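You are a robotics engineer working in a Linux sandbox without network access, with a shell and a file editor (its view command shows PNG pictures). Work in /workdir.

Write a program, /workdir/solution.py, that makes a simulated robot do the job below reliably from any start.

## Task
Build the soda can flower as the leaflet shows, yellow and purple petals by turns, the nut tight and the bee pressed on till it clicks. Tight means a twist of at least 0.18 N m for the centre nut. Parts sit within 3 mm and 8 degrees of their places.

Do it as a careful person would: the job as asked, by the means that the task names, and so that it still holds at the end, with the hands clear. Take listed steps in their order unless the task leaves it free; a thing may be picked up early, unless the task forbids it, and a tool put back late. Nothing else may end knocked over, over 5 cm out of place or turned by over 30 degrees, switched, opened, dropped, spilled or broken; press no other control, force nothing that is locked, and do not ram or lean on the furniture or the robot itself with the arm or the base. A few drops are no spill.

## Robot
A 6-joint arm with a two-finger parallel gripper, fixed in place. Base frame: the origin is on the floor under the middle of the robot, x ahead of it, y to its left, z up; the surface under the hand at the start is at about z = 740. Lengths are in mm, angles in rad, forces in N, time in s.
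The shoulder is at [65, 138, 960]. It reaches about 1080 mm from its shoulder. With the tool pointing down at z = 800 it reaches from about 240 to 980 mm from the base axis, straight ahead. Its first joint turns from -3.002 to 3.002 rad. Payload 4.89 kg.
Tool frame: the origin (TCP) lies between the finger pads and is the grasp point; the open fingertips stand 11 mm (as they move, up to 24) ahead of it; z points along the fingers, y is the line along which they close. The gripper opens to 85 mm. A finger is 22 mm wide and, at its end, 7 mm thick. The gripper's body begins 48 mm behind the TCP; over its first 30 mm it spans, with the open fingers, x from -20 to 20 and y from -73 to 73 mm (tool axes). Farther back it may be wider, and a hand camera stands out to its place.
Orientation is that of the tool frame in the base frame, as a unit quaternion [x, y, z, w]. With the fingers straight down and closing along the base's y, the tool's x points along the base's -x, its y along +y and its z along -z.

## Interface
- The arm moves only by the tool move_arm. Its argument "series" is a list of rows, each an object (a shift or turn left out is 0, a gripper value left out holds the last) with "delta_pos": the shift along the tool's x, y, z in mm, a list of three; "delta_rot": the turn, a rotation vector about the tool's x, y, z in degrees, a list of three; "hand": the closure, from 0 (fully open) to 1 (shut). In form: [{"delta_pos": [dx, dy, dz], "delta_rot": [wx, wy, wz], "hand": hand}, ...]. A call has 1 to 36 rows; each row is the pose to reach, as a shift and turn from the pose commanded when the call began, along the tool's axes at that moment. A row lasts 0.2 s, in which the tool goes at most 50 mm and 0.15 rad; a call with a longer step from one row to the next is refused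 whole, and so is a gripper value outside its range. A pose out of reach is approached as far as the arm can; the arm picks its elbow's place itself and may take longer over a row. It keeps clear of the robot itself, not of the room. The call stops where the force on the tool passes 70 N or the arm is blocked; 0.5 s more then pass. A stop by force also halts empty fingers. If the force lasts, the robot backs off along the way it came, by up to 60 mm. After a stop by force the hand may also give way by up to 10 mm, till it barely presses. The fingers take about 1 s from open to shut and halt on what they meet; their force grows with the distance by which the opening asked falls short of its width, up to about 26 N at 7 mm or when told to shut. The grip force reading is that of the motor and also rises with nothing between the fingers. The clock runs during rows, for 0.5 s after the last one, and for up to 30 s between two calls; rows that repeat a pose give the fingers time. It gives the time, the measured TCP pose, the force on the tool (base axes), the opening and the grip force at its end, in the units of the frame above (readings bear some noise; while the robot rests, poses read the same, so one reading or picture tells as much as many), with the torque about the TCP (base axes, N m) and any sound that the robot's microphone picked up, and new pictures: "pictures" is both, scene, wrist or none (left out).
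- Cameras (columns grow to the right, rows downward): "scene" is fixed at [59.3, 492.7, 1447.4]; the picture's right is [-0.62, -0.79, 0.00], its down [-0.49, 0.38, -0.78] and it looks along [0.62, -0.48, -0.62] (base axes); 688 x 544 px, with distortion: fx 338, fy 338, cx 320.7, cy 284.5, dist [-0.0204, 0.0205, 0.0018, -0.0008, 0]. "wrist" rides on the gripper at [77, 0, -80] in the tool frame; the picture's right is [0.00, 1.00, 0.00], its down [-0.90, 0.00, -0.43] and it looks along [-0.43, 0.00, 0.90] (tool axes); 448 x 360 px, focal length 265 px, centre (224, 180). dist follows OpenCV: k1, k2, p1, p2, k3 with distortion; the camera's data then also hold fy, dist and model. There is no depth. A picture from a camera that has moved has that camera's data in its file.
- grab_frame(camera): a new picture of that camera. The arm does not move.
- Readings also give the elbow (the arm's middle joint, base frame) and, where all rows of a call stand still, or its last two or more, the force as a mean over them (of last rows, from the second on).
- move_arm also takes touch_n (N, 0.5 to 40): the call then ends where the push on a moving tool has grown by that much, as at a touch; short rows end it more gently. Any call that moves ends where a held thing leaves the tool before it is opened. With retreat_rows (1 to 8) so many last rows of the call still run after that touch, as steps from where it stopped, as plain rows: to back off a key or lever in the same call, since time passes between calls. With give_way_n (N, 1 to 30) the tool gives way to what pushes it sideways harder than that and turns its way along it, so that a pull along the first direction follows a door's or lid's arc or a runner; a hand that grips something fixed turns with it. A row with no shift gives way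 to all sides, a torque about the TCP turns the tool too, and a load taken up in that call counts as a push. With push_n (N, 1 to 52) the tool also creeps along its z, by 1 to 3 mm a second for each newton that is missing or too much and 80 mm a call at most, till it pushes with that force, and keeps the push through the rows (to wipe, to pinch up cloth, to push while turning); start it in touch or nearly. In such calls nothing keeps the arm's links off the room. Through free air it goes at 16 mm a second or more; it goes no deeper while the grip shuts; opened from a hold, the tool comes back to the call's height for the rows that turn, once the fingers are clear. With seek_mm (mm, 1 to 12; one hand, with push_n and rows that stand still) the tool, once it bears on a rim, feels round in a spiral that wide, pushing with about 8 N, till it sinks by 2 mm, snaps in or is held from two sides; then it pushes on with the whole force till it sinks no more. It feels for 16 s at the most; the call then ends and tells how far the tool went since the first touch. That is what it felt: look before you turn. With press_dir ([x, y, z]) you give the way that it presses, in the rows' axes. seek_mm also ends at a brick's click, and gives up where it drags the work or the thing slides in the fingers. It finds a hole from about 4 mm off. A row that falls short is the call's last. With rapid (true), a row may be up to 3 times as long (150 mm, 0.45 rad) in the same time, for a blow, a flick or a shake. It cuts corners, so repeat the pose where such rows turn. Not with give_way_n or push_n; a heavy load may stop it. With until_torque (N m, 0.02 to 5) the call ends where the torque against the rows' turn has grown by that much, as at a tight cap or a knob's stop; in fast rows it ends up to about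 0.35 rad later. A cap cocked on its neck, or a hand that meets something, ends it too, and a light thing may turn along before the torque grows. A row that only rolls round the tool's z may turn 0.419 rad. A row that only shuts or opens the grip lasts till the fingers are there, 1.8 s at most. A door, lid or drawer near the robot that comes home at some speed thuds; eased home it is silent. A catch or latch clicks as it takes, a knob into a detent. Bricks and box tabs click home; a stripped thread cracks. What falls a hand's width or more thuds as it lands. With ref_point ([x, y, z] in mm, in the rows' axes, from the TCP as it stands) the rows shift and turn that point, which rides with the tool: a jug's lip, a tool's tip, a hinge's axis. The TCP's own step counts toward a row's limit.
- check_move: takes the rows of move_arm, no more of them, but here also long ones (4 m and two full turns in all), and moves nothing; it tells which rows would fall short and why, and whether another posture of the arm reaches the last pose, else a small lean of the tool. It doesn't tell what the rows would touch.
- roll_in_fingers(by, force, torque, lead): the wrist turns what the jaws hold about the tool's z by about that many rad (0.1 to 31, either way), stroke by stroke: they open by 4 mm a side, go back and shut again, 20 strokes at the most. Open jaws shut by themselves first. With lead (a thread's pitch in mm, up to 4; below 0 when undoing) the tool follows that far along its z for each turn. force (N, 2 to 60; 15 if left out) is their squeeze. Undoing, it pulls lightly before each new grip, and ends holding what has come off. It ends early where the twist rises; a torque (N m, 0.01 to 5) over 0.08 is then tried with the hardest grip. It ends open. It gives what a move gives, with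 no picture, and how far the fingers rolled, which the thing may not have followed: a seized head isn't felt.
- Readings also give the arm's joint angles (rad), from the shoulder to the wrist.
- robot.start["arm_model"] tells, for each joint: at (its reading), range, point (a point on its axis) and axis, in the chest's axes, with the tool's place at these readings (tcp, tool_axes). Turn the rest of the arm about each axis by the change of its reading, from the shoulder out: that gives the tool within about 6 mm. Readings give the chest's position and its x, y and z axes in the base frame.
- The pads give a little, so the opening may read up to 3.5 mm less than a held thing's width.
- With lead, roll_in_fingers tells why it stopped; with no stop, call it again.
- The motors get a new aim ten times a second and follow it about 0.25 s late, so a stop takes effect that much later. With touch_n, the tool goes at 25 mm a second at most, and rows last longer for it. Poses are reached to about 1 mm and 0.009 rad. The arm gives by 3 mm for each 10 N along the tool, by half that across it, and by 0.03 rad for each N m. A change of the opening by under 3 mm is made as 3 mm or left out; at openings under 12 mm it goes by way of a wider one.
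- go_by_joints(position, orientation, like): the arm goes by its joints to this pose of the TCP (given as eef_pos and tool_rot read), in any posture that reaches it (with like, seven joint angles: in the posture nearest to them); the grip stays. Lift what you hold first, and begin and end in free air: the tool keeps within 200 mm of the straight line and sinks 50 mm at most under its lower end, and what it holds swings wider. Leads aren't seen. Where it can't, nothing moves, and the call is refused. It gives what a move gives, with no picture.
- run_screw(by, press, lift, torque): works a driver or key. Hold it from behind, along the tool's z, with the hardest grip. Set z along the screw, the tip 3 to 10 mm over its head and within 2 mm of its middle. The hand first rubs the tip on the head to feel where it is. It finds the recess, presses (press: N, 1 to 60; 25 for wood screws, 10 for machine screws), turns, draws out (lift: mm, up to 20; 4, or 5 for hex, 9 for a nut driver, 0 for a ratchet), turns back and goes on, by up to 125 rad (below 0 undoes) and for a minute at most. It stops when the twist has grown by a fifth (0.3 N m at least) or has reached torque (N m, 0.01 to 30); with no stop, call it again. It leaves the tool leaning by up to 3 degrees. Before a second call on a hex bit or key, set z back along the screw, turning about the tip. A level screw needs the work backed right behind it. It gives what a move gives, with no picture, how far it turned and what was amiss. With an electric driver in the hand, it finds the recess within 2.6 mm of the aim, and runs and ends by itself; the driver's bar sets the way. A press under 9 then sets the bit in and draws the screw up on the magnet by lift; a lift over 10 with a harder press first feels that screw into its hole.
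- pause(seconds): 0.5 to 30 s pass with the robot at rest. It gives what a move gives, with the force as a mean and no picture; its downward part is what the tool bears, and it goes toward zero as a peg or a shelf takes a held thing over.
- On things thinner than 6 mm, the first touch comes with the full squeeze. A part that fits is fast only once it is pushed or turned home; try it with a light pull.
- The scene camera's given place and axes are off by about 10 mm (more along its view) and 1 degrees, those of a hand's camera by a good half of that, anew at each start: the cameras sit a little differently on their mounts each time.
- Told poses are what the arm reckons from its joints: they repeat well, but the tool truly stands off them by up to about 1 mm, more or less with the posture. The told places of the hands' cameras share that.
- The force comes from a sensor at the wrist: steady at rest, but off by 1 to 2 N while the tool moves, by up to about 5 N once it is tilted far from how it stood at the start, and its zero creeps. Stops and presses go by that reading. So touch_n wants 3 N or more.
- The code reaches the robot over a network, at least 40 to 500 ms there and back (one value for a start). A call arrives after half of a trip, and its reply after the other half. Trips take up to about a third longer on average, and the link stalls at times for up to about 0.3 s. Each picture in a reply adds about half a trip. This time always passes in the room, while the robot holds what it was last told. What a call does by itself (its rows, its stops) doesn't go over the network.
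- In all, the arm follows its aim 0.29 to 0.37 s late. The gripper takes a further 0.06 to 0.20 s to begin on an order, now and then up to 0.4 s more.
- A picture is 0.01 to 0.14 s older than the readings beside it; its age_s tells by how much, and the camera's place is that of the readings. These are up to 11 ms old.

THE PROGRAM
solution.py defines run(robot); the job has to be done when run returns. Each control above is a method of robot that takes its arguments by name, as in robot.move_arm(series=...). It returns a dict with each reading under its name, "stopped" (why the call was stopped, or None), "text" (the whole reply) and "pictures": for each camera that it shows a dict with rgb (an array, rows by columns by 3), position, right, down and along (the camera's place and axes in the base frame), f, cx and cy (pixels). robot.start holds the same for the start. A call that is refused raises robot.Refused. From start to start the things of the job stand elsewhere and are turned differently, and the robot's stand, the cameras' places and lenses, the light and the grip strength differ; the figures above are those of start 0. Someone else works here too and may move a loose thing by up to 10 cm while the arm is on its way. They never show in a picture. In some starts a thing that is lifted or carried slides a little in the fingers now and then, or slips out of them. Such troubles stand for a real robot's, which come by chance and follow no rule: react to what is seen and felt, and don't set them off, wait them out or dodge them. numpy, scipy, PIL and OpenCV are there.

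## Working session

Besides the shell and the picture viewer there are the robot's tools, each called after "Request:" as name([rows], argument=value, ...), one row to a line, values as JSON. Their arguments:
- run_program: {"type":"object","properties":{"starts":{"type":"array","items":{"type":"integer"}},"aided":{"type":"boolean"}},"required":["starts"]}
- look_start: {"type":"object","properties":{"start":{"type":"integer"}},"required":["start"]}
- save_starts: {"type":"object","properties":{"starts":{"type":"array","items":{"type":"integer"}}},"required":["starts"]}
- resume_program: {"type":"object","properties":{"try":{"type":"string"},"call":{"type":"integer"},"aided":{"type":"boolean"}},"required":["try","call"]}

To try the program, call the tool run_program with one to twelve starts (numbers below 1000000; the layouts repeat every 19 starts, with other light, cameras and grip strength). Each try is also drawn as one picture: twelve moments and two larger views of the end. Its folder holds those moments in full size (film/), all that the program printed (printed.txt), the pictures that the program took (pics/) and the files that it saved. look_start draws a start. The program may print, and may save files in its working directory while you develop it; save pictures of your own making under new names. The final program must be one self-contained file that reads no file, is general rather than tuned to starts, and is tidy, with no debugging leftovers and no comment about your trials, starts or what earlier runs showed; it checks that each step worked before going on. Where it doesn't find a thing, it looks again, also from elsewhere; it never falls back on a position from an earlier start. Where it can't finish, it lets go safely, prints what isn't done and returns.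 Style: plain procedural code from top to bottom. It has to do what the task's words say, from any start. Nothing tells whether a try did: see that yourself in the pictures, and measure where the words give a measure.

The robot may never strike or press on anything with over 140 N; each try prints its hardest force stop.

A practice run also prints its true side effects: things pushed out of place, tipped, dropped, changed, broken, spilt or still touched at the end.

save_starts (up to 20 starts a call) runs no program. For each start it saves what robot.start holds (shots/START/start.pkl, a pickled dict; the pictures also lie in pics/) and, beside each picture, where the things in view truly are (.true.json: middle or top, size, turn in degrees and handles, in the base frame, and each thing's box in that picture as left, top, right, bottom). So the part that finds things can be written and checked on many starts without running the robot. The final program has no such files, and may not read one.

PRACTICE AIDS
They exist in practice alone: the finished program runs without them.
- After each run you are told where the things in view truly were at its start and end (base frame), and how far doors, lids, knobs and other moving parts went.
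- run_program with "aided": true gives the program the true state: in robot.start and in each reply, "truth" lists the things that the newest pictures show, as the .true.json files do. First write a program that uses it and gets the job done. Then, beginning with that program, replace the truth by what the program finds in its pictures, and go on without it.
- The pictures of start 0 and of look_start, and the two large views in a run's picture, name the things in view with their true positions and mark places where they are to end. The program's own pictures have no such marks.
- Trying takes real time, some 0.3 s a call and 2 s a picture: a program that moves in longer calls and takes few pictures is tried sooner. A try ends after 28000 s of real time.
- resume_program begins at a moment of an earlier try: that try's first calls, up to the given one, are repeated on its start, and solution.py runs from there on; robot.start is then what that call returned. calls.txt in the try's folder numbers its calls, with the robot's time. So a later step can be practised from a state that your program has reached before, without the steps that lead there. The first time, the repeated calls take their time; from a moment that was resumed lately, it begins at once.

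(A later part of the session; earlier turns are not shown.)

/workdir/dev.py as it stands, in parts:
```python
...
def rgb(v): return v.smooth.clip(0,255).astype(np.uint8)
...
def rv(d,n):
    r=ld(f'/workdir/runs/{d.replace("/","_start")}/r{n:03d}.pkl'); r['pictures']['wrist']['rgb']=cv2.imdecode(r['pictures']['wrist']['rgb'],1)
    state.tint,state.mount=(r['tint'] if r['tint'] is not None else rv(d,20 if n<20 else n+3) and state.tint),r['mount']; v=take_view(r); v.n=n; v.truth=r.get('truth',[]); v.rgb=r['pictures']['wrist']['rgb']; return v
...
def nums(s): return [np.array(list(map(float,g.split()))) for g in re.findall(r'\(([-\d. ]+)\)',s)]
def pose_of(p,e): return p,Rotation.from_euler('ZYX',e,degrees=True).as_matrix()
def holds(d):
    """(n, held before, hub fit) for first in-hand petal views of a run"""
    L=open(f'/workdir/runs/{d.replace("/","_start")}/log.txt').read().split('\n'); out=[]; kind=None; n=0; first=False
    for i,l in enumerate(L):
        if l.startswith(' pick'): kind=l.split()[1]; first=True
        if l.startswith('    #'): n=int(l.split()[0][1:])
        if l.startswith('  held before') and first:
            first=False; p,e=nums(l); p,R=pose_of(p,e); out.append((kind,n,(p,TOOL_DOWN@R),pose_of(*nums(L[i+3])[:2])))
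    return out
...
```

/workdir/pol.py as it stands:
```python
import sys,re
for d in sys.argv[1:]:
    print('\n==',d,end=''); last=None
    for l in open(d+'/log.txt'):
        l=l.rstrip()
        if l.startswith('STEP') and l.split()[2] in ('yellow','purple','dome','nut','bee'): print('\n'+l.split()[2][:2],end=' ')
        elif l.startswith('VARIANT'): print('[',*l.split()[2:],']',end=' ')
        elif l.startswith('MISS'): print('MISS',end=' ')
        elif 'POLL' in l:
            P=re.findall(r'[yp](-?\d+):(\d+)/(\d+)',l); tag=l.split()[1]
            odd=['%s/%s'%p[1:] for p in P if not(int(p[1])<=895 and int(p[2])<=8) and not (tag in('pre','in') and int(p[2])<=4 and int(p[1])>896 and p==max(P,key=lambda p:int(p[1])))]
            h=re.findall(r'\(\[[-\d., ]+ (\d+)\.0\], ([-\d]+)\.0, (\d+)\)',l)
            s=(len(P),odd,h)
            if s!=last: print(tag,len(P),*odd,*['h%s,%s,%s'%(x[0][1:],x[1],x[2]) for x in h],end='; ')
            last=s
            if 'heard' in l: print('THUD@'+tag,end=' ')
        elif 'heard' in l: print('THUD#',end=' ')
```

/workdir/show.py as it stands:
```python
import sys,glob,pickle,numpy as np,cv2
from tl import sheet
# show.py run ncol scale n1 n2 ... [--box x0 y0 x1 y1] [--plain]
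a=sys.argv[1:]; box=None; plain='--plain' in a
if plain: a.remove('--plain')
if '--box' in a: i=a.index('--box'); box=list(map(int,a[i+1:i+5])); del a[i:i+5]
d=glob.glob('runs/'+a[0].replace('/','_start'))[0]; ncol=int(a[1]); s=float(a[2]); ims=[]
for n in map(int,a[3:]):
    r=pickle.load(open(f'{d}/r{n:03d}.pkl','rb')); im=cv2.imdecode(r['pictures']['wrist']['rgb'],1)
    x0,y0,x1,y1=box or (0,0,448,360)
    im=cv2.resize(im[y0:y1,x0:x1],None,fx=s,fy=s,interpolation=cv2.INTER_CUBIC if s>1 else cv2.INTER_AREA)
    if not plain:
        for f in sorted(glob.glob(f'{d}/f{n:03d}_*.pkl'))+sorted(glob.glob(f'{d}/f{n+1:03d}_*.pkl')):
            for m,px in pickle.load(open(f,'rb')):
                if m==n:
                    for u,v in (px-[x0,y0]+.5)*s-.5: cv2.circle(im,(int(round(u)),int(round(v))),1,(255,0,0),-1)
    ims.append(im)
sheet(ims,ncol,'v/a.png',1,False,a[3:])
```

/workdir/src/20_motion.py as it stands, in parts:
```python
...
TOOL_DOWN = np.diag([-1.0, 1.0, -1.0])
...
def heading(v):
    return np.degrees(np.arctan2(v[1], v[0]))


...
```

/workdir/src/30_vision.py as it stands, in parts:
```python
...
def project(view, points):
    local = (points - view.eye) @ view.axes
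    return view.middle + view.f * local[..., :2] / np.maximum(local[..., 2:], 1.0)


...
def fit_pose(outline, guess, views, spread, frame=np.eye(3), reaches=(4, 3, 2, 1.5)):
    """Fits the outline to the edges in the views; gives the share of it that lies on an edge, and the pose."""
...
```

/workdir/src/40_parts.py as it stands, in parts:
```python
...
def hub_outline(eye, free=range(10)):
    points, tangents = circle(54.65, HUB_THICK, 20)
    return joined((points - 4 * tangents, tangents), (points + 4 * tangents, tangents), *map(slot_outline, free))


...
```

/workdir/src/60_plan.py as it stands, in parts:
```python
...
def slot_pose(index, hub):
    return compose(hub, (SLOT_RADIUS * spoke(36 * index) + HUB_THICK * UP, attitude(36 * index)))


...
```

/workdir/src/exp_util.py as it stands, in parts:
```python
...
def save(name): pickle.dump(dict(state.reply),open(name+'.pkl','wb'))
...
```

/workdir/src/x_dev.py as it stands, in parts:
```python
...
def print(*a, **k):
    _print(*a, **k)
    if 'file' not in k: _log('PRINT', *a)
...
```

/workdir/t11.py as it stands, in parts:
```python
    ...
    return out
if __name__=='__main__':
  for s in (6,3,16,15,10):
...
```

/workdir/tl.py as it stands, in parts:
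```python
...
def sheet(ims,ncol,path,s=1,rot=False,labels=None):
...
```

```bash
cd /workdir && python3 pol.py runs/022_start{15,0,3,16,1} | cut -c1-230; python3 -c "import mujoco" 2>&1 | tail -1
```

```text
== runs/022_start15
ye pre 1 h92,-101,0; [ s8 (0.3 0.2 -4.7) F (-0.4 0.1 -0.1) ] 
ye pre 2 h92,-101,0; [ s2 (-0.8 -0.2 -4.2) F (-1.6 -0.7 2.9) ] in 2 898/3 h93,-102,4; up 2 h92,-102,0; 
ye pre 3 h92,-102,0; [ s6 (0.1 -0.0 -5.2) F (0.5 -0.4 -1.2) ] 
ye pre 4 h92,-102,0; [ s0 (-0.1 0.1 -4.6) F (0.0 0.4 0.6) ] 
ye pre 5 h92,-102,0; [ s4 (-0.2 -0.4 -4.6) F (-0.3 -0.7 -0.5) ] 
pu [ s9 (0.2 0.1 -5.2) F (0.1 -0.7 -0.4) ] 
pu pre 6 h92,-102,0; [ s5 (0.2 -0.2 -5.1) F (0.5 0.3 0.0) ] 
pu pre 7 h92,-102,0; [ s1 (0.1 0.1 -5.2) F (-0.7 -0.7 1.1) ] 
pu pre 8 h92,-102,0; [ s7 (0.1 0.4 -4.8) F (0.7 0.6 0.8) ] 
pu [ s3 (0.3 -0.1 -4.8) F (-0.1 -0.7 0.6) ] 
do 
nu THUD# THUD# THUD# 
nu 
== runs/022_start0
ye pre 1 h92,-67,0; [ s8 (-0.1 -0.3 -5.1) F (-0.1 -0.1 -0.1) ] 
ye pre 2 h92,-67,0; [ s2 (-0.1 0.5 -5.3) F (0.1 -0.2 0.6) ] in 2 h92,-68,0; 
ye pre 3 h92,-68,0; [ s6 (0.1 -0.1 -5.0) F (0.5 0.1 0.2) ] in 3 h92,-67,0; 
ye pre 4 h92,-67,0; [ s0 (-0.0 0.4 -4.8) F (0.2 0.1 0.2) ] in 4 902/1 897/1 924/14 785/154 h92,-66,0; up 3 h92,-66,0; 
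ye pre 4 h92,-66,0; [ s4 (-0.3 -0.4 -5.3) F (-0.3 0.3 0.2) ] in 4 h92,-67,0; 
pu [ s9 (0.5 0.1 -4.8) F (0.1 -0.2 0.1) ] 
pu [ s5 (-0.0 0.1 -5.0) F (0.6 -0.0 0.4) ] in 4 h92,-66,0; 
pu pre 5 h92,-66,0; [ s1 (0.1 0.2 -4.6) F (0.3 0.1 0.1) ] 
pu [ s7 (0.3 0.1 -4.9) F (-0.1 -0.2 0.1) ] 
pu pre 6 h92,-66,0; [ s3 (0.1 -0.3 -5.3) F (-0.2 0.6 0.3) ] in 6 914/20 896/2 902/0 898/3 h92,-65,0; THUD# THUD# up 3 896/3 h93,-51,1; THUD@up THUD# wait 2 h92,-44,0; 
do 
nu 
be 
be 
be 
be 
be 
be 
== runs/022_start3
ye pre 1 h92,-35,0; [ s8 (-0.7 0.2 -11.3) F (0.3 0.6 -0.5) ] 
ye pre 2 h92,-35,0; [ s2 (-0.9 -0.1 -11.0) F (0.2 0.2 0.0) ] 
ye pre 3 h92,-35,0; [ s6 (-0.8 -0.1 -10.4) F (-0.6 0.0 1.2) ] in 3 h92,-36,1; up 3 h92,-36,0; 
ye pre 4 h92,-36,0; [ s0 (-0.5 0.0 -10.9) F (0.8 -0.3 -1.3) ] 
ye pre 5 h92,-36,0; [ s4 (-0.2 0.5 -10.9) F (-0.4 1.0 0.1) ] in 5 h92,-35,1; up 5 h92,-36,0; 
pu [ s9 (-0.1 0.4 -11.5) F (-0.4 -1.4 0.1) ] in 5 h92,-36,1; up 5 h92,-36,0; 
pu [ s5 (-0.2 0.2 -11.2) F (-1.2 1.1 0.2) ] in 5 808/19 896/0 908/16 942/61 h92,-36,0; THUD# up 4 915/158 h92,-36,0; 
pu pre 5 915/158 910/1 h92,-36,0; [ s1 (-0.6 0.4 -11.3) F (-0.7 0.6 0.4) ] in 5 896/1 916/158 h92,-37,1; up 5 911/142 h92,-36,0; 
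pu pre 6 911/142 911/1 h92,-36,0; [ s7 (-0.9 0.4 -10.8) F (-2.3 0.7 0.0) ] in 6 896/1 908/178 h92,-37,1; up 6 907/177 h92,-37,0; 
pu pre 6 905/173 898/3 h93,-37,3; [ s3 (-0.2 -0.5 -12.2) F (-1.6 -0.0 10.5) ] in 6 889/9 896/5 905/172 899/3 h93,-38,5; THUD# up 5 907/179 h92,-41,0; 
do 
nu 
== runs/022_start16THUD# 
ye pre 1 h92,162,0; [ s8 (-0.6 0.1 -10.8) F (1.3 0.2 0.8) ] 
ye pre 2 h92,162,0; [ s2 (-0.3 -0.6 -10.6) F (-0.8 0.8 0.1) ] 
ye pre 3 h92,162,0; [ s6 (-0.0 -0.0 -11.3) F (-0.9 0.1 -0.3) ] in 3 h92,161,0; 
ye pre 4 h92,161,0; [ s0 (-0.1 0.1 -10.9) F (1.9 0.2 1.3) ] in 3 896/13 h92,162,0; 
ye pre 4 896/13 h92,162,0; [ s4 (-0.5 -0.0 -10.6) F (-0.1 0.1 0.2) ] in 4 896/13 896/3 h92,162,0; up 4 896/13 h92,162,0; 
pu [ s9 (-0.3 0.2 -11.3) F (1.7 0.0 1.0) ] in 4 896/5 892/16 h93,162,3; THUD# up 3 h92,161,0; 
pu THUD# [ s5 (-0.5 0.3 -10.8) F (-0.3 0.8 -0.4) ] in 1 h92,161,0; up 1 h92,162,0; 
pu pre 2 h92,162,0; [ s1 (-0.5 -0.4 -11.2) F (1.0 0.3 -0.2) ] in 2 h92,162,1; up 2 h92,162,0; 
pu pre 3 h92,162,0; [ s7 (-0.1 0.4 -11.9) F (-0.5 -0.2 0.4) ] in 3 h92,161,1; THUD# up 2 h92,160,0; 
pu [ s3 (-0.7 -0.1 -11.4) F (-0.1 0.4 0.8) ] in 2 h92,162,0; 
do 
do 
nu THUD# 
be THUD# 
== runs/022_start1THUD# 
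ye pre 1 h92,111,0; [ s8 (-0.7 0.8 -10.8) F (1.6 -0.2 0.0) ] 
ye pre 2 h92,111,0; [ s2 (-1.2 0.1 -10.8) F (1.7 0.4 0.4) ] 
ye pre 3 h92,111,0; [ s6 (0.0 -0.1 -10.9) F (0.3 0.2 -0.4) ] 
ye pre 4 h92,111,0; [ s4 (-1.1 0.5 -10.7) F (-2.5 -0.1 1.1) ] in 4 896/3 h93,111,2; THUD# up 3 h92,110,0; THUD@up 
ye pre 4 h92,110,0; [ s0 (-0.5 0.2 -10.9) F (0.7 1.0 -0.1) ] 
pu [ s9 (-0.2 -0.4 -11.1) F (0.5 0.1 0.5) ] 
pu [ s5 (-0.4 0.1 -10.9) F (-0.6 0.4 -0.4) ] in 4 h92,109,0; THUD# up 3 h92,108,0; 
pu pre 4 h92,108,0; [ s1 (-0.3 -0.3 -5.6) F (-1.1 2.0 12.1) ] in 4 890/9 896/7 896/6 h93,109,4; THUD# up 3 h92,110,0; THUD@up 
pu pre 4 h92,110,0; [ s7 (-0.2 0.2 -11.4) F (0.2 0.2 -0.2) ] in 3 896/1 h92,109,0; up 3 h92,109,0; 
pu [ s3 (0.2 -0.7 -10.5) F (0.4 0.4 0.3) ] in 3 899/6 h92,110,1; THUD# up 0 h92,110,0; 
do 
nu 
be THUD# 
```

```bash
cd /workdir && sed -n 1,46p src/x_exp1.py | cut -c1-220; python3 pol.py runs/019_start{8,6,15,25,27} | cut -c1-260
```

```text
def _petals(rep):
    return ' '.join('%s%d:%d/%d' % (t['name'][0], t['yaw'], t['centre'][2], t['tilt']) for t in rep.get('truth', []) if 'petal' in t['name'] and t['centre'][2] > 780)
def _poll(tag):
    rep = state.robot.r.grab_frame(camera='wrist')
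    _log('   POLL', tag, rep.get('time_s'), _petals(rep), *[l for l in rep['text'].split('\n') if l.startswith('heard')], [(t['centre'], t['yaw'], t['tilt']) for t in rep['truth'] if 'hub' in t['name']])
_rp = run_poses
def run_poses(poses, *a, **k):
    ok = _rp(poses, *a, **k)
    if state.load and state.load.kind in PETALS and ok: _log('       err', _r(tool_pose()[0] - poses[-1][0]), _r(Rotation.from_matrix(tool_pose()[1] @ poses[-1][1].T).as_rotvec(degrees=True)))
    return ok
def set_petal(part):
    _L.k = getattr(_L, 'k', int(abs(state.robot.start['eef_pos'][0]))) + 1
    variant = _L.k % 5
    index, _ = best_place(places_for(part.kind), 0)
    for attempt in range(4):
        line_up(lambda: slot_pose(index, hub_pose()), 20)
        seat = slot_pose(index, hub_pose())
        feel(holding_at(shifted(seat, 14 * UP)), step=3)
        short = [1.2, -1.0, 0.7, 1.2, 4.0][variant]
        if variant == 2:
            feel(holding_at(shifted(seat, 6 * UP)), step=2)
            if not state.reply['stopped']: feel(holding_at(compose(seat, (np.array([0.4, 0, short]), attitude(0, 4)))), step=2)
        else:
            feel(holding_at(shifted(seat, short * UP)), step=2)
        if compose(tool_pose(), part.held)[0][2] < seat[0][2] + 6: break
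        _log('MISS'); move(holding_at(shifted(seat, 25 * UP)), step=4)
    _log('VARIANT', variant, 'slot', index, 'yaw %d' % heading(seat[1][:, 0]), _ps(compose(inverse(seat), compose(tool_pose(), part.held))))
    state.built[index] = part.kind, shifted(seat, -state.stand)
    _poll('in')
    if variant == 3:
        take_reply(state.robot.move_arm(series=[{'hand': 1 - g / 85} for g in (6, 9, 12, 15, 18, 21)]), state.aim)
    else:
        set_gap(21)
    state.load = None
    _poll('open'); _poll('open')
    take_reply(state.robot.pause(seconds=1.5), state.aim); _poll('wait')
    take_reply(state.robot.pause(seconds=1.5), state.aim); _poll('wait')
    move(backed(state.aim, 6), step=3); _poll('up6')
    move(backed(state.aim, 24), step=8); _poll('up30')
    take_reply(state.robot.pause(seconds=1.5), state.aim); _poll('wait')
_ns = next_step
def next_step():
    s = _ns()
    return None if s and s[0] == 'dome' else s

== runs/019_start8
ye [ slot 8 yaw -45 (0.6 0.1 0.6)(-0.1 3.9 0.2) ] in 1 h92,-83,0; 
ye [ slot 6 yaw -118 (0.3 0.0 0.9)(-0.2 0.0 -0.2) ] in 2 h92,-82,0; 
ye [ slot 0 yaw 25 (-0.1 -0.3 4.1)(0.2 0.0 -0.3) ] in 3 h92,-83,0; 
ye [ slot 2 yaw 97 (0.1 0.0 1.4)(0.2 -0.1 -0.2) ] in 4 h92,-83,0; 
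ye [ slot 4 yaw 169 (-0.4 -0.4 -1.6)(0.2 -0.1 0.0) ] in 5 896/3 h93,-83,2; open 5 903/10 h92,-83,0; open 5 h92,-83,0; 
pu THUD# [ slot 9 yaw -10 (0.4 0.0 0.9)(0.2 3.9 -0.0) ] in 3 h92,-83,0; open 3 h92,-84,0; 
pu [ slot 7 yaw -83 (0.1 0.6 1.3)(0.1 -0.0 0.0) ] in 3 h92,-83,0; open 3 896/4 h93,-83,3; up6 3 h92,-83,0; 
pu [ slot 1 yaw 61 (0.1 -0.1 3.6)(0.2 -0.0 -0.1) ] 
pu [ slot 5 yaw -155 (1.2 -0.2 1.0)(-0.0 0.1 0.1) ] in 4 h92,-84,0; open 4 897/4 896/1 h92,-84,0; open 4 897/4 896/0 896/1 h92,-85,1; wait 4 896/5 h92,-85,0; up6 4 h92,-85,0; 
pu [ slot 3 yaw 132 (0.4 0.5 -0.6)(-0.2 0.1 -0.2) ] in 5 896/1 h92,-84,1; open 5 h92,-83,1; wait 5 h92,-82,0; 
== runs/019_start6
ye [ slot 8 yaw -12 (0.3 -0.2 0.9)(-0.0 3.7 -0.0) ] in 1 h92,23,0; 
ye [ slot 0 yaw 58 (0.3 0.0 1.0)(-0.0 0.2 -0.0) ] in 2 h92,24,0; 
ye [ slot 6 yaw -84 (-0.2 0.5 3.1)(0.1 0.1 -0.2) ] in 3 h92,23,0; 
ye [ slot 4 yaw -156 (-0.4 0.3 0.5)(0.2 0.0 0.0) ] in 4 896/1 h92,23,0; open 4 h92,23,0; 
ye THUD# [ slot 2 yaw 131 (-0.3 -0.4 -0.7)(-0.1 -0.1 -0.0) ] in 4 897/1 897/4 908/17 h93,23,1; THUD# open 3 h92,24,0; 
pu [ slot 7 yaw -47 (0.8 0.3 0.5)(-0.1 3.9 0.0) ] in 2 h92,23,0; 
pu [ slot 9 yaw 23 (0.5 -0.4 0.8)(0.3 -0.2 0.1) ] open 2 h92,25,0; 
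pu THUD# [ slot 5 yaw -118 (-0.4 -0.6 4.7)(-0.0 -0.1 -0.0) ] in 3 h92,25,1; open 3 897/3 h93,25,2; open 3 896/1 h92,25,1; wait 3 h92,19,0; 
pu MISS MISS MISS MISS [ slot 3 yaw 171 (0.8 -0.2 25.0)(0.3 -0.3 -0.1) ] in 3 h92,20,0; THUD# 
pu MISS MISS MISS MISS [ slot 1 yaw 98 (-0.6 0.2 24.7)(0.2 -0.3 0.3) ] in 4 h92,19,0; THUD# open 3 h92,19,0; 
== runs/019_start15
ye [ slot 8 yaw 4 (0.2 0.2 4.9)(-0.1 0.1 -0.1) ] in 1 h92,-68,0; 
ye [ slot 6 yaw -67 (0.3 -0.6 1.2)(0.1 0.0 -0.1) ] in 2 h92,-69,0; 
ye [ slot 0 yaw 75 (-0.2 0.2 -0.8)(-0.2 -0.1 0.0) ] in 3 h93,-69,1; open 3 h92,-69,0; 
ye [ slot 4 yaw -140 (0.6 0.3 0.9)(0.2 3.9 0.0) ] in 4 h92,-68,0; 
ye [ slot 2 yaw 147 (0.1 -0.0 1.1)(-0.0 0.1 0.1) ] in 5 896/1 h92,-68,0; open 5 h92,-68,0; 
pu [ slot 7 yaw -32 (-0.5 -0.2 4.0)(-0.1 0.1 0.0) ] in 5 899/4 900/5 h93,-70,1; open 4 913/28 h92,-72,0; 
pu MISS MISS [ slot 9 yaw 35 (-0.1 -0.1 2.0)(0.1 0.1 0.1) ] in 5 912/26 898/1 h92,-72,0; open 5 936/23 911/16 h92,-77,0; open 5 902/59 896/0 898/4 896/2 h93,-78,1; THUD# wait 4 907/90 h92,-80,0; 
pu THUD# MISS MISS MISS MISS [ slot 5 yaw -118 (0.1 -0.5 24.8)(0.0 0.0 -0.2) ] in 4 906/80 h92,-87,0; THUD# open 3 906/80 h92,-87,0; 
pu MISS MISS MISS MISS [ slot 1 yaw 99 (-0.1 -0.4 24.6)(-0.5 -0.1 -0.1) ] in 4 906/80 h92,-89,0; THUD# open 3 906/80 h92,-89,0; 
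pu MISS MISS MISS MISS [ slot 3 yaw 173 (0.3 0.1 24.2)(-0.3 -0.2 -0.0) ] in 3 906/81 h92,-88,0; THUD# open 3 906/80 h92,-88,0; 
== runs/019_start25
ye [ slot 8 yaw -13 (0.4 0.5 1.8)(0.1 -0.1 -0.1) ] in 1 h92,23,0; 
ye [ slot 0 yaw 58 (0.1 0.4 3.6)(0.2 0.1 0.3) ] in 2 h92,23,0; 
ye [ slot 6 yaw -85 (0.5 -0.4 1.2)(-0.0 -0.1 0.0) ] in 3 h92,22,0; 
ye [ slot 4 yaw -157 (0.6 -0.2 -0.4)(0.0 -0.2 0.0) ] in 4 896/2 h92,22,0; open 4 h92,22,0; 
ye [ slot 2 yaw 130 (0.8 0.6 0.5)(-0.0 4.1 0.0) ] in 5 h92,22,0; 
pu [ slot 7 yaw -49 (-0.0 -0.5 1.3)(-0.1 -0.1 0.1) ] in 4 897/1 905/7 899/3 h93,22,1; THUD# open 4 920/36 h92,19,0; 
pu [ slot 9 yaw 18 (0.2 -0.4 3.6)(0.3 0.2 0.1) ] in 4 h92,19,0; 
pu MISS THUD# [ slot 5 yaw -122 (-0.3 0.1 1.8)(-0.1 0.1 0.0) ] in 4 865/137 h92,22,0; THUD# open 3 h92,22,0; 
pu MISS MISS MISS THUD# MISS [ slot 3 yaw 165 (-0.4 -0.6 24.8)(-0.1 -0.0 -0.3) ] in 2 896/10 h92,21,0; THUD# open 2 896/9 h92,21,0; 
pu [ slot 1 yaw 94 (-0.2 0.1 0.7)(-0.1 3.8 0.1) ] in 3 h92,23,0; open 3 h93,23,1; up6 3 h92,23,0; 
== runs/019_start27
ye [ slot 8 yaw -52 (-0.0 -0.3 0.7)(-0.2 3.9 0.1) ] in 1 h92,-90,1; open 1 h92,-90,0; 
ye [ slot 0 yaw 18 (0.1 -0.1 1.1)(0.2 0.3 0.1) ] in 2 h92,-89,0; 
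ye [ slot 6 yaw -125 (0.0 -0.4 4.4)(0.1 -0.3 0.0) ] in 3 h92,-90,0; 
ye [ slot 2 yaw 90 (0.3 -0.6 1.3)(-0.1 -0.0 -0.1) ] in 4 h92,-91,0; open 4 896/1 896/1 h93,-87,1; open 4 906/9 h93,-88,0; wait 4 900/10 927/56 897/3 h93,-87,1; THUD# wait 2 h92,-88,0; 
ye [ slot 4 yaw 164 (-0.3 0.3 -0.4)(-0.0 0.1 0.3) ] in 3 896/3 h93,-87,2; THUD# open 3 801/144 h92,-87,0; open 3 791/99 h92,-87,0; wait 2 h92,-87,0; 
pu 
pu MISS MISS MISS MISS [ slot 9 yaw -14 (-1.0 0.6 24.4)(0.0 0.7 0.4) ] in 2 h92,-85,0; THUD# 
pu [ slot 7 yaw -85 (-0.4 0.8 0.9)(0.2 -0.1 0.1) ] in 2 h92,-84,0; 
pu [ slot 1 yaw 60 (0.3 -0.8 3.7)(0.0 -0.0 -0.2) ] in 2 h92,-85,0; 
pu [ slot 5 yaw -156 (-0.5 -0.1 0.7)(0.1 0.0 -0.1) ] in 3 h92,-84,0; open 3 h92,-85,0; 
pu THUD# [ slot 3 yaw 131 (0.3 0.6 -1.2)(0.2 0.1 -0.1) ] in 4 920/27 899/4 h92,-83,1; open 4 896/12 h92,-80,0; 
```

```bash
cd /workdir && cat src/x_exp2.py | cut -c1-240; ls runs/020_start8 | grep -v "^[rfc][0-9k]"; head -c 5000 runs/020_start8/log.txt; tail -5 runs/020_start8/calls.txt | cut -c1-400
```

```text
def run(robot):
    import os
    state.robot, state.shoulder = robot, np.array(robot.start["chest position"]) + [60, 0, 0]
    take_reply(robot.start); S=int(os.getcwd().split('start')[-1]); rnd=np.random.default_rng(1)
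    def lead(pose): return pose[0]+42*pose[1][:,2]
    res=[]
    for t in range(14):
        T=(np.array([rnd.uniform(500,820),rnd.uniform(-200,0),1075.]),downward(rnd.uniform(-90,90)))
        move(shifted(T,8*UP)); move(T,step=3); off=np.zeros(3); E=[]
        for k in range(10):
            e=level(lead(tool_pose())-lead(T),0); E.append(np.linalg.norm(e))
            if E[-1]<0.3: break
            if S==0: off-=0.5*e; rows=[shifted(T,off+2.5*UP),shifted(T,off),shifted(T,off)]
            if S==1: rows=[shifted(T,(2+0.4*k)*unit(-e)+1.5*UP),T,T]
            if S==2: rows=[shifted(T,(2+0.4*k)*unit(e)+1.5*UP),T,T]
            if S==3: rows=[shifted(T,-(1.0+0.1*k)*unit(e)),T,T]
            if S==4: off=0.5*off-0.6*e; rows=[shifted(T,off+(2+0.4*k)*unit(e)+2*UP),shifted(T,off+unit(e)+UP),shifted(T,off),shifted(T,off)]
            if S==5: rows=[shifted(state.aim,-e)]*2
            run_poses(rows)
        run_poses([shifted(state.aim,-1.5*UP),shifted(state.aim,-3*UP),shifted(state.aim,-3*UP)])
        e=lead(tool_pose())-lead(T); res.append((k,E[0],E[-1],np.hypot(*e[:2]),e[2]+3))
    r=np.array(res); print('tries',r[:,0].astype(int),'\nfirst %.2f last %.2f after %.2f max %.2f zsd %.2f'%(r[:,1].mean(),r[:,2].mean(),r[:,3].mean(),r[:,3].max(),r[:,4].std()))
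calls.txt
film
film.png
log.txt
pics
printed.txt
solution.py
to [0. 0. 0.] e [0.5 0.2 0.1] [-0.    0.11 -0.  ] [-0.428, 0.127, 0.0, 1.698, 1.826, 1.573, -0.429] 
hold [0. 0. 0.] e [ 0.2 -0.2  0.2] [0. 0. 0.] [-0.429, 0.127, 0.0, 1.7, 1.826, 1.573, -0.431] 
hold [0. 0. 0.] e [ 0.3 -0.2  0.2] [0. 0. 0.] [-0.429, 0.127, 0.0, 1.7, 1.826, 1.573, -0.431] 
hold [0. 0. 0.] e [ 0.3 -0.2  0.2] [0. 0. 0.] [-0.429, 0.127, 0.0, 1.7, 1.826, 1.573, -0.431] 
x.25 [0.2 0.  0. ] e [ 0.  -0.2  0.2] [0. 0. 0.] [-0.429, 0.127, 0.0, 1.7, 1.826, 1.573, -0.431] 
x.25 [0.5 0.  0. ] e [-0.3 -0.2  0.2] [0. 0. 0.] [-0.429, 0.127, 0.0, 1.7, 1.826, 1.573, -0.431] 
x.25 [0.8 0.  0. ] e [-0.5 -0.2  0.2] [0. 0. 0.] [-0.429, 0.127, 0.0, 1.7, 1.826, 1.573, -0.431] 
x.25 [1. 0. 0.] e [-0.7 -0.2  0.2] [0. 0. 0.] [-0.429, 0.127, 0.0, 1.7, 1.826, 1.573, -0.431] 
x.25 [1.2 0.  0. ] e [-1.  -0.2  0.2] [0. 0. 0.] [-0.429, 0.127, 0.0, 1.7, 1.826, 1.573, -0.431] 
x.25 [1.5 0.  0. ] e [0.1 0.  0.4] [0. 0. 0.] [-0.428, 0.129, 0.0, 1.696, 1.826, 1.573, -0.429] 
x.25 [1.8 0.  0. ] e [-0.   0.   0.4] [0. 0. 0.] [-0.428, 0.129, 0.0, 1.696, 1.826, 1.573, -0.429] 
x.25 [2. 0. 0.] e [-0.3  0.   0.4] [0. 0. 0.] [-0.428, 0.129, 0.0, 1.696, 1.826, 1.573, -0.429] 
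y.25 [2.  0.2 0. ] e [-0.3 -0.2  0.4] [0. 0. 0.] [-0.428, 0.129, 0.0, 1.696, 1.826, 1.573, -0.429] 
y.25 [2.  0.5 0. ] e [-0.3 -0.5  0.4] [0. 0. 0.] [-0.428, 0.129, 0.0, 1.696, 1.826, 1.573, -0.429] 
y.25 [2.  0.8 0. ] e [-0.3 -0.8  0.4] [0. 0. 0.] [-0.428, 0.129, 0.0, 1.696, 1.826, 1.573, -0.429] 
y.25 [2. 1. 0.] e [-0.3 -1.   0.4] [0. 0. 0.] [-0.428, 0.129, 0.0, 1.696, 1.826, 1.573, -0.429] 
y.25 [2.  1.2 0. ] e [-0.3  0.2  0.4] [0. 0. 0.] [-0.426, 0.129, 0.0, 1.696, 1.826, 1.573, -0.428] 
y.25 [2.  1.5 0. ] e [-0.2 -0.3  0.3] [0. 0. 0.] [-0.426, 0.129, 0.0, 1.696, 1.826, 1.573, -0.428] 
y.25 [2.  1.8 0. ] e [-0.3 -0.5  0.4] [0. 0. 0.] [-0.426, 0.129, 0.0, 1.696, 1.826, 1.573, -0.428] 
y.25 [2. 2. 0.] e [-0.3 -0.8  0.4] [0. 0. 0.] [-0.426, 0.129, 0.0, 1.696, 1.826, 1.573, -0.428] 
up [ 0.  0. 12.] e [-0.3 -0.8 -0.1] [0. 0. 0.] [-0.431, 0.119, 0.0, 1.679, 1.798, 1.571, -0.433] 
down12 [0. 0. 0.] e [-0.9 -0.4  0. ] [ 0.11  0.   -0.  ] [-0.431, 0.124, 0.0, 1.703, 1.827, 1.573, -0.433] 
up [ 0.  0. 12.] e [-1.1 -0.4  0. ] [0. 0. 0.] [-0.431, 0.117, 0.0, 1.681, 1.798, 1.573, -0.433] 
down12 [0. 0. 0.] e [-0.9 -0.4  0.1] [ 0.11  0.11 -0.  ] [-0.431, 0.124, 0.0, 1.703, 1.827, 1.573, -0.433] 
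up [ 0.  0. 12.] e [-1.  -0.3  0.5] [0. 0. 0.] [-0.431, 0.117, 0.0, 1.681, 1.798, 1.573, -0.433] 
down12 [0. 0. 0.] e [-0.7 -0.4 -0.2] [ 0.11  0.11 -0.  ] [-0.431, 0.126, 0.0, 1.703, 1.827, 1.573, -0.433] 
up [ 0.  0. 12.] e [-1.2 -0.2  0.3] [0. 0. 0.] [-0.431, 0.117, 0.0, 1.679, 1.798, 1.573, -0.433] 
down12 [0. 0. 0.] e [-0.7 -0.4 -0.3] [ 0.11  0.   -0.  ] [-0.431, 0.126, 0.0, 1.703, 1.829, 1.573, -0.433] 
up [ 0.  0. 12.] e [-1.  -0.4  0.2] [0. 0. 0.] [-0.431, 0.117, 0.0, 1.679, 1.798, 1.573, -0.433] 
down2 [0. 0. 0.] e [-0.3 -0.7 -0.2] [0. 0. 0.] [-0.431, 0.126, 0.0, 1.702, 1.827, 1.573, -0.433] 
up [ 0.  0. 12.] e [-0.4 -0.6  0.4] [0. 0. 0.] [-0.431, 0.119, 0.0, 1.677, 1.796, 1.573, -0.433] 
down2 [0. 0. 0.] e [-0.3 -0.7  0.4] [0. 0. 0.] [-0.431, 0.126, 0.0, 1.702, 1.826, 1.573, -0.433] 
up [ 0.  0. 12.] e [-0.3 -0.7  0.1] [0. 0. 0.] [-0.431, 0.119, 0.0, 1.679, 1.798, 1.573, -0.433] 
down2 [0. 0. 0.] e [-0.5 -0.6 -0.4] [0. 0. 0.] [-0.431, 0.126, 0.0, 1.702, 1.827, 1.573, -0.433] 
up [ 0.  0. 12.] e [-0.4 -0.5  0.2] [0. 0. 0.] [-0.431, 0.119, 0.0, 1.677, 1.796, 1.573, -0.433] 
down2 [0. 0. 0.] e [-0.1 -0.5 -0.2] [0. 0. 0.] [-0.431, 0.126, 0.0, 1.702, 1.827, 1.573, -0.433] 
up [ 0.  0. 12.] e [-0.7 -0.4  0.2] [0. 0. 0.] [-0.429, 0.119, 0.0, 1.679, 1.798, 1.573, -0.433] 
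down2T [0. 0. 0.] e [-0.2 -0.5 -0.1] [0. 0. 0.] [-0.429, 0.126, 0.0, 1.702, 1.827, 1.573, -0.433] 
up [ 0.  0. 12.] e [-0.3 -0.3  0.4] [0. 0. 0.] [-0.429, 0.119, 0.0, 1.677, 1.796, 1.573, -0.433] 
down2T [0. 0. 0.] e [-0.3 -0.4 -0.2] [0. 0. 0.] [-0.429, 0.126, 0.0, 1.702, 1.827, 1.573, -0.433] 
up [ 0.  0. 12.] e [-0.7 -0.4  0.4] [0. 0. 0.] [-0.429, 0.119, 0.0, 1.677, 1.796, 1.573, -0.433] 
down2T [0. 0. 0.] e [-0.3 -0.5 -0.4] [0. 0. 0.] [-0.429, 0.126, 0.0, 1.703, 1.829, 1.573, -0.433] 
up [ 0.  0. 12.] e [-0.4 -0.2  0. ] [0. 0. 0.] [-0.429, 0.119, 0.0, 1.679, 1.798, 1.573, -0.433] 
down2T [0. 0. 0.] e [-0.4 -0.5  0.2] [0. 0. 0.] [-0.429, 0.126, 0.0, 1.702, 1.827, 1.573, -0.433] 
up [ 0.  0. 12.] e [-0.6 -0.2 -0.2] [0. 0. 0.] [-0.429, 0.119, 0.0, 1.679, 1.798, 1.573, -0.433] 
down0.5 [0. 0. 0.] e [-0.1  0.  -0.2] [0. 0. 0.] [-0.429, 0.126, 0.0, 1.702, 1.827, 1.573, -0.431] 
up [ 0.  0. 12.] e [-0.6 -0.1  0.6] [0. 0. 0.] [-0.429, 0.119, 0.0, 1.677, 1.796, 1.573, -0.431] 
down0.5 [0. 0. 0.] e [-0.2 -0.1 -0.4] [0. 0. 0.] [-0.429, 0.126, 0.0, 1.702, 1.829, 1.573, -0.431] 
up [ 0.  0. 12.] e [-0.4  0.   0.2] [0. 0. 0.] [-0.429, 0.119, 0.0, 1.677, 1.798, 1.573, -0.431] 
down0.5 [0. 0. 0.] e [-0.3  0.1  0.2] [0. 0. 0.] [-0.429, 0.126, 0.0, 1.702, 1.827, 1.573, -0.431] 
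up [ 0.  0. 12.] e [-0.9 -0.7  0.2] [0. 0. 0.] [-66 99.5 s move_arm
67 101.0 s move_arm
68 102.4 s move_arm
69 103.9 s move_arm
70 105.3 s move_arm
```

```bash
cd /workdir && for s in 8 6 15 25 27; do echo "== $s"; awk '/^VARIANT/{print "  V"$2, "yaw",$6, $7,$8,$9} /POLL/{last=$0} /^STEP/{if(last)print last; last=""} END{print last}' runs/019_start$s/log.txt | sed 's/\[(\[.*//; s/POLL wait [0-9.]*//' | paste - - | cut -c1-170; done
```

```text
== 8
  V2 yaw -45 (0.6 0.1 0.6)(-0.1	   None y-47:894/5 
  V3 yaw -118 (0.3 0.0 0.9)(-0.2	   None y-47:894/5 y-118:894/5 
  V4 yaw 25 (-0.1 -0.3 4.1)(0.2	   None y26:894/5 y-47:894/5 y-119:894/5 
  V0 yaw 97 (0.1 0.0 1.4)(0.2	   None y25:894/5 y97:894/5 y-47:894/5 y-119:894/5 
  V1 yaw 169 (-0.4 -0.4 -1.6)(0.2	   None y169:894/5 y25:894/5 y97:894/6 y-46:894/5 y-119:894/5 
  V2 yaw -10 (0.4 0.0 0.9)(0.2	   None y168:895/1 y-47:894/6 y-120:895/7 
  V3 yaw -83 (0.1 0.6 1.3)(0.1	   None y169:894/5 y-48:894/7 y-119:894/7 
  V4 yaw 61 (0.1 -0.1 3.6)(0.2	   None y169:894/5 y-48:894/7 y-119:894/7 
  V0 yaw -155 (1.2 -0.2 1.0)(-0.0	   None y167:894/5 y-49:895/2 y-121:894/7 p-157:894/5 
  V1 yaw 132 (0.4 0.5 -0.6)(-0.2	   None y170:894/7 y-46:895/1 y-118:894/5 p134:895/1 p-154:894/5 
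== 6
  V2 yaw -12 (0.3 -0.2 0.9)(-0.0	   None y-13:894/5 
  V3 yaw 58 (0.3 0.0 1.0)(-0.0	   None y60:894/5 y-13:894/5 
  V4 yaw -84 (-0.2 0.5 3.1)(0.1	   None y-85:894/5 y59:894/5 y-12:894/5 
  V0 yaw -156 (-0.4 0.3 0.5)(0.2	   None y-157:894/5 y-85:894/5 y59:894/5 y-13:894/5 
  V1 yaw 131 (-0.3 -0.4 -0.7)(-0.1	   None y132:894/5 y60:894/5 y-12:894/5 
  V2 yaw -47 (0.8 0.3 0.5)(-0.1	   None y130:894/4 y59:894/5 
  V3 yaw 23 (0.5 -0.4 0.8)(0.3	   None y133:894/5 y61:894/6 
  V4 yaw -118 (-0.4 -0.6 4.7)(-0.0	   None y127:894/5 y55:894/5 p-123:894/4 
  V0 yaw 171 (0.8 -0.2 25.0)(0.3	   None y128:894/5 y56:894/5 p-122:894/4 
  V1 yaw 98 (-0.6 0.2 24.7)(0.2	   None y127:894/5 y55:894/5 p-124:894/4 
== 15
  V4 yaw 4 (0.2 0.2 4.9)(-0.1	   None y4:894/5 
  V0 yaw -67 (0.3 -0.6 1.2)(0.1	   None y-69:894/5 y3:894/5 
  V1 yaw 75 (-0.2 0.2 -0.8)(-0.2	   None y75:895/1 y-69:894/5 y3:894/5 
  V2 yaw -140 (0.6 0.3 0.9)(0.2	   None y-140:894/5 y76:895/1 y-68:894/5 y4:894/5 
  V3 yaw 147 (0.1 -0.0 1.1)(-0.0	   None y148:894/5 y-140:894/5 y76:895/1 y-68:894/5 y4:894/5 
  V4 yaw -32 (-0.5 -0.2 4.0)(-0.1	   None y143:913/28 y-144:894/5 y-72:894/5 y0:894/5 
  V0 yaw 35 (-0.1 -0.1 2.0)(0.1	   None y-96:907/90 y-152:895/7 y-80:894/5 p28:894/6 
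  V1 yaw -118 (0.1 -0.5 24.8)(0.0	   None y-122:906/80 y-87:894/5 p21:894/5 
  V2 yaw 99 (-0.1 -0.4 24.6)(-0.5	   None y-124:906/80 y-89:894/5 p19:894/5 
  V3 yaw 173 (0.3 0.1 24.2)(-0.3	   None y-113:906/80 y-88:894/5 p20:894/5 
== 25
  V3 yaw -13 (0.4 0.5 1.8)(0.1	   None y-13:894/5 
  V4 yaw 58 (0.1 0.4 3.6)(0.2	   None y59:894/5 y-13:894/5 
  V0 yaw -85 (0.5 -0.4 1.2)(-0.0	   None y-85:894/5 y58:894/5 y-14:894/5 
  V1 yaw -157 (0.6 -0.2 -0.4)(0.0	   None y-158:894/5 y-86:894/5 y58:894/5 y-14:894/5 
  V2 yaw 130 (0.8 0.6 0.5)(-0.0	   None y130:894/5 y-158:894/5 y-86:894/5 y58:894/5 y-14:894/5 
  V3 yaw -49 (-0.0 -0.5 1.3)(-0.1	   None y127:894/5 y-162:894/6 y-89:894/5 y49:920/36 
  V4 yaw 18 (0.2 -0.4 3.6)(0.3	   None y127:894/5 y-162:894/6 y-89:894/5 y54:894/4 
  V0 yaw -122 (-0.3 0.1 1.8)(-0.1	   None y130:894/5 y58:894/5 p-122:894/5 
  V1 yaw 165 (-0.4 -0.6 24.8)(-0.1	   None y129:896/9 y57:894/5 
  V2 yaw 94 (-0.2 0.1 0.7)(-0.1	   None y131:894/7 y59:894/7 p95:894/5 
== 27
  V2 yaw -52 (-0.0 -0.3 0.7)(-0.2	   None y-53:894/5 
  V3 yaw 18 (0.1 -0.1 1.1)(0.2	   None y-53:894/5 y19:894/5 
  V4 yaw -125 (0.0 -0.4 4.4)(0.1	   None y-126:894/5 y-54:894/5 y18:894/5 
  V0 yaw 90 (0.3 -0.6 1.3)(-0.1	   None y-124:895/6 y20:894/5 
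  V1 yaw 164 (-0.3 0.3 -0.4)(-0.0	   None y165:894/5 y19:894/4 
  V2 yaw -14 (-1.0 0.6 24.4)(0.0	   None y167:894/5 y23:894/5 
  V3 yaw -85 (-0.4 0.8 0.9)(0.2	   None y168:894/6 y24:894/5 
  V4 yaw 60 (0.3 -0.8 3.7)(0.0	   None y167:894/6 y23:894/5 
  V0 yaw -156 (-0.5 -0.1 0.7)(0.1	   None y167:894/7 y23:894/5 p-157:894/5 
  V1 yaw 131 (0.3 0.6 -1.2)(0.2	   None y171:894/5 y28:894/5 p136:896/12 p-152:894/5 
```

```bash
cd /workdir && grep -n "set_petal" -A22 runs/023_start31/log.txt | sed -n 1,26p | cut -c1-150; python3 - <<'EOF'
import subprocess
L=open('/workdir/runs/023_start31/log.txt').read().split('\n')
ns=[]
for i,l in enumerate(L):
    if l.startswith(' set_petal'):
        ns.append([int(x.split()[0][1:]) for x in L[i:i+14] if x.startswith('    #') and 'PIC' in x][:2])
print(ns)
EOF
```

```text
353: set_petal
354-    #180 383s move  (767.9 19.9 947.1) (9 -0 -0) F (0.0 0.2 0.1) g 12.8 PIC 
355-  held before (0.0 0.0 30.1)(-0.0 0.0 0.2)
356-   fit77 share 0.96 (767.7 19.9 917.1)(8.5 -0.5 0.1) moved (-0.2 0.0 0.1) (0.0 -0.4 -0.0)
357-   fit78 share 0.79 (767.9 19.9 916.8)(3.4 0.8 -0.0) moved (-0.1 0.0 -0.2) (-0.2 0.9 -0.2)
358-   fit79 share 0.83 (767.9 19.9 916.8)(13.8 0.7 0.1) moved (-0.1 0.0 -0.2) (-0.1 0.8 0.3)
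359-   fit80 share 0.83 (767.7 19.9 917.0)(0.3 -0.1 0.1) moved (-0.2 0.1 0.0) (-0.0 0.0 1.7)
360-   fit81 share 0.79 (767.8 19.8 917.0)(16.8 -0.4 0.0) moved (-0.2 -0.0 0.1) (0.0 -0.3 -1.7)
361-  held after  (0.2 0.1 30.0)(-0.0 -0.4 0.2)
362-  track True (725.0 14.2 878.9)(8.7 0.0 0.0) truth slotted  (725.0 14.0 892.0) yaw -171.0 tilt 0
363-    #181 384s move  (768.4 20.9 940.0) (9 0 -0) F (0.3 0.6 0.1) g 12.8 PIC 
364-  held before (0.2 0.1 30.0)(-0.0 -0.4 0.2)
365-   fit82 share 0.87 (768.4 20.9 909.7)(8.6 -0.2 -0.2) moved (0.4 0.1 -0.2) (0.0 -0.1 0.0)
366-   fit83 share 0.67 (767.8 20.8 909.8)(2.9 2.0 -0.4) moved (-0.2 0.0 -0.2) (-0.3 2.0 -0.7)
367-   fit84 share 0.75 (768.3 20.9 909.9)(13.9 -0.9 -0.3) moved (0.3 0.2 -0.1) (0.1 -0.9 0.4)
368-   fit85 share 0.75 (767.9 20.8 909.9)(-0.8 0.5 -0.3) moved (-0.2 0.1 -0.0) (-0.1 0.5 0.7)
369-   fit86 share 0.83 (768.3 20.9 910.0)(17.3 -1.3 -0.4) moved (0.3 0.1 -0.0) (0.2 -1.3 -1.3)
370-  held after  (-0.1 0.2 30.3)(-0.0 -0.5 0.2)
371-  track True (724.8 14.4 878.9)(8.7 0.0 0.0) truth slotted  (725.0 14.0 892.0) yaw -171.0 tilt 0
372-    #182 386s move  (768.4 20.5 935.6) (9 1 0) F (0.8 0.0 0.7) g 12.8  
373-    #183 387s move  (768.3 20.4 935.8) (9 1 0) F (0.0 -0.5 0.2) g 12.8  
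374-    #184 388s move  (768.4 20.5 935.6) (9 1 0) F (0.9 -0.6 0.0) g 12.8  
375-    #185 390s move  (768.2 21.2 935.9) (9 0 -0) F (1.1 -0.6 0.2) g 12.8  
--
402: set_petal
403-    #198 421s move  (693.7 -16.9 947.8) (-135 0 0) F (0.2 -0.4 0.4) g 12.8 PIC 
[[180, 181], [198, 199], [215, 216], [231, 232], [247, 248], [267, 268], [282, 283], [301, 302], [318, 319], [333, 334]]
```

```bash
cd /workdir && python3 show.py 023/31 3 5 180 181 198 199 215 216 --box 180 135 270 225 --plain; cp v/a.png v/b.png;  python3 show.py 023/31 2 1.5 180 181 --plain; python3 -c "
from PIL import Image
ims=[Image.open(f'v/{n}.png') for n in 'ab']
W=max(i.width for i in ims); H=sum(i.height for i in ims)
o=Image.new('RGB',(W,H)); y=0
for i in ims: o.paste(i,(0,y)); y+=i.height
o.save('v/a.png')"
```

```text
(no output)
```

View /workdir/v/a.png

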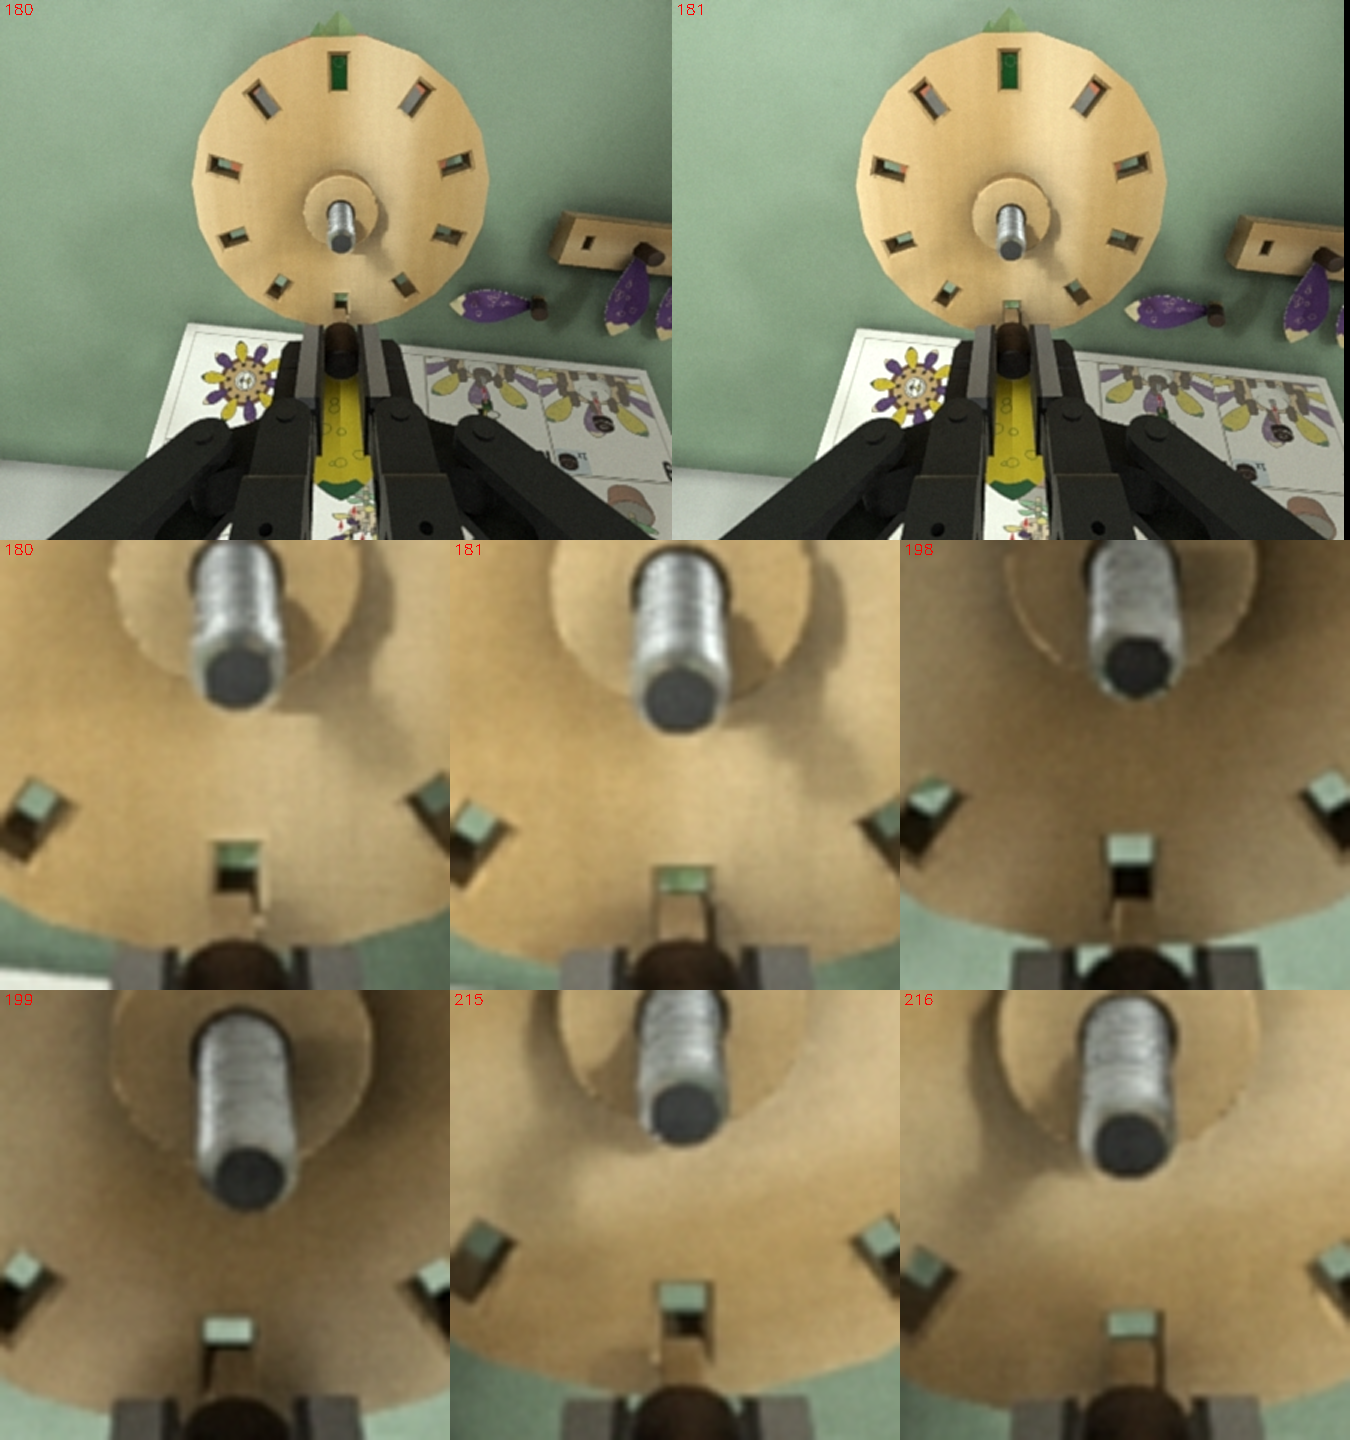

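```bash
cd /workdir && cat > t12.py <<'EOF'
from dev import *
def lineups(d):
    L=open(f'/workdir/runs/{d.replace("/","_start")}/log.txt').read().split('\n'); out=[]; on=False
    for i,l in enumerate(L):
        if l.startswith(' set_petal'): on=True; cur=[]; out.append(cur)
        if l.startswith(' let_go') or l.startswith('PRINT'): on=False
        if on and l.startswith('    #'): n=int(l.split()[0][1:])
        if on and l.startswith('  held after'): p,e=nums(l); p,R=pose_of(p,e); held=(p,TOOL_DOWN@R)
        if on and l.startswith('  track True'): cur.append((n,held,pose_of(*nums(l)[:2])))
    return out
if __name__=='__main__':
    rows=[]
    for d in ('023/31','023/34'):
        acc={}
        for cur in lineups(d)[:9]:
            for n,held,hub in cur[1:2]:
                v=rv(d,n); _,hub=fit_pose(lambda e:hub_outline(e),hub,[v],[1,1,1,.3,.3,1],reaches=(2,1.5))
                for k in range(10):
                    sp=slot_pose(k,hub); e=sp[1].T@(v.eye-sp[0]); key=int(round((heading(hub[1].T@(v.p-hub[0]))-36*k)/36))%10
                    g=np.stack(np.meshgrid(np.arange(-7,7,.05),np.arange(-9,9,.05)),-1); P=sp[0]+g[...,1:2]*sp[1][:,0]+g[...,0:1]*sp[1][:,1]
                    px=project(v,P).astype(np.float32); acc.setdefault(key,[]).append((cv2.remap(v.rgb.astype(np.float32),px[...,0],px[...,1],cv2.INTER_CUBIC),e))
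        for key in (5,4,3,2,1):
            im=np.mean([a for a,e in acc[key]],0); im=np.clip(im*230/np.percentile(im,95),0,255).astype(np.uint8).copy()
            for t in range(-9,10):
                cv2.line(im,(0,180+20*t),(12 if t%5==0 else 5,180+20*t),(0,0,255),1); cv2.line(im,(140+20*t,0),(140+20*t,12 if t%5==0 else 5),(0,0,255),1)
            rows.append(im); print(d,key,np.round(np.mean([e for a,e in acc[key]],0)))
    sheet(rows,5,'v/a.png',1,False,['']*10)
EOF
python3 t12.py
```

```text
023/31 5 [ -3.   2. 139.]
023/31 4 [-10. -23. 139.]
023/31 3 [-30. -38. 139.]
023/31 2 [-55. -39. 139.]
023/31 1 [-76. -25. 139.]
023/34 5 [-13. -10. 121.]
023/34 4 [-25. -26. 121.]
023/34 3 [-44. -33. 121.]
023/34 2 [-63. -27. 121.]
023/34 1 [-75. -10. 121.]
```

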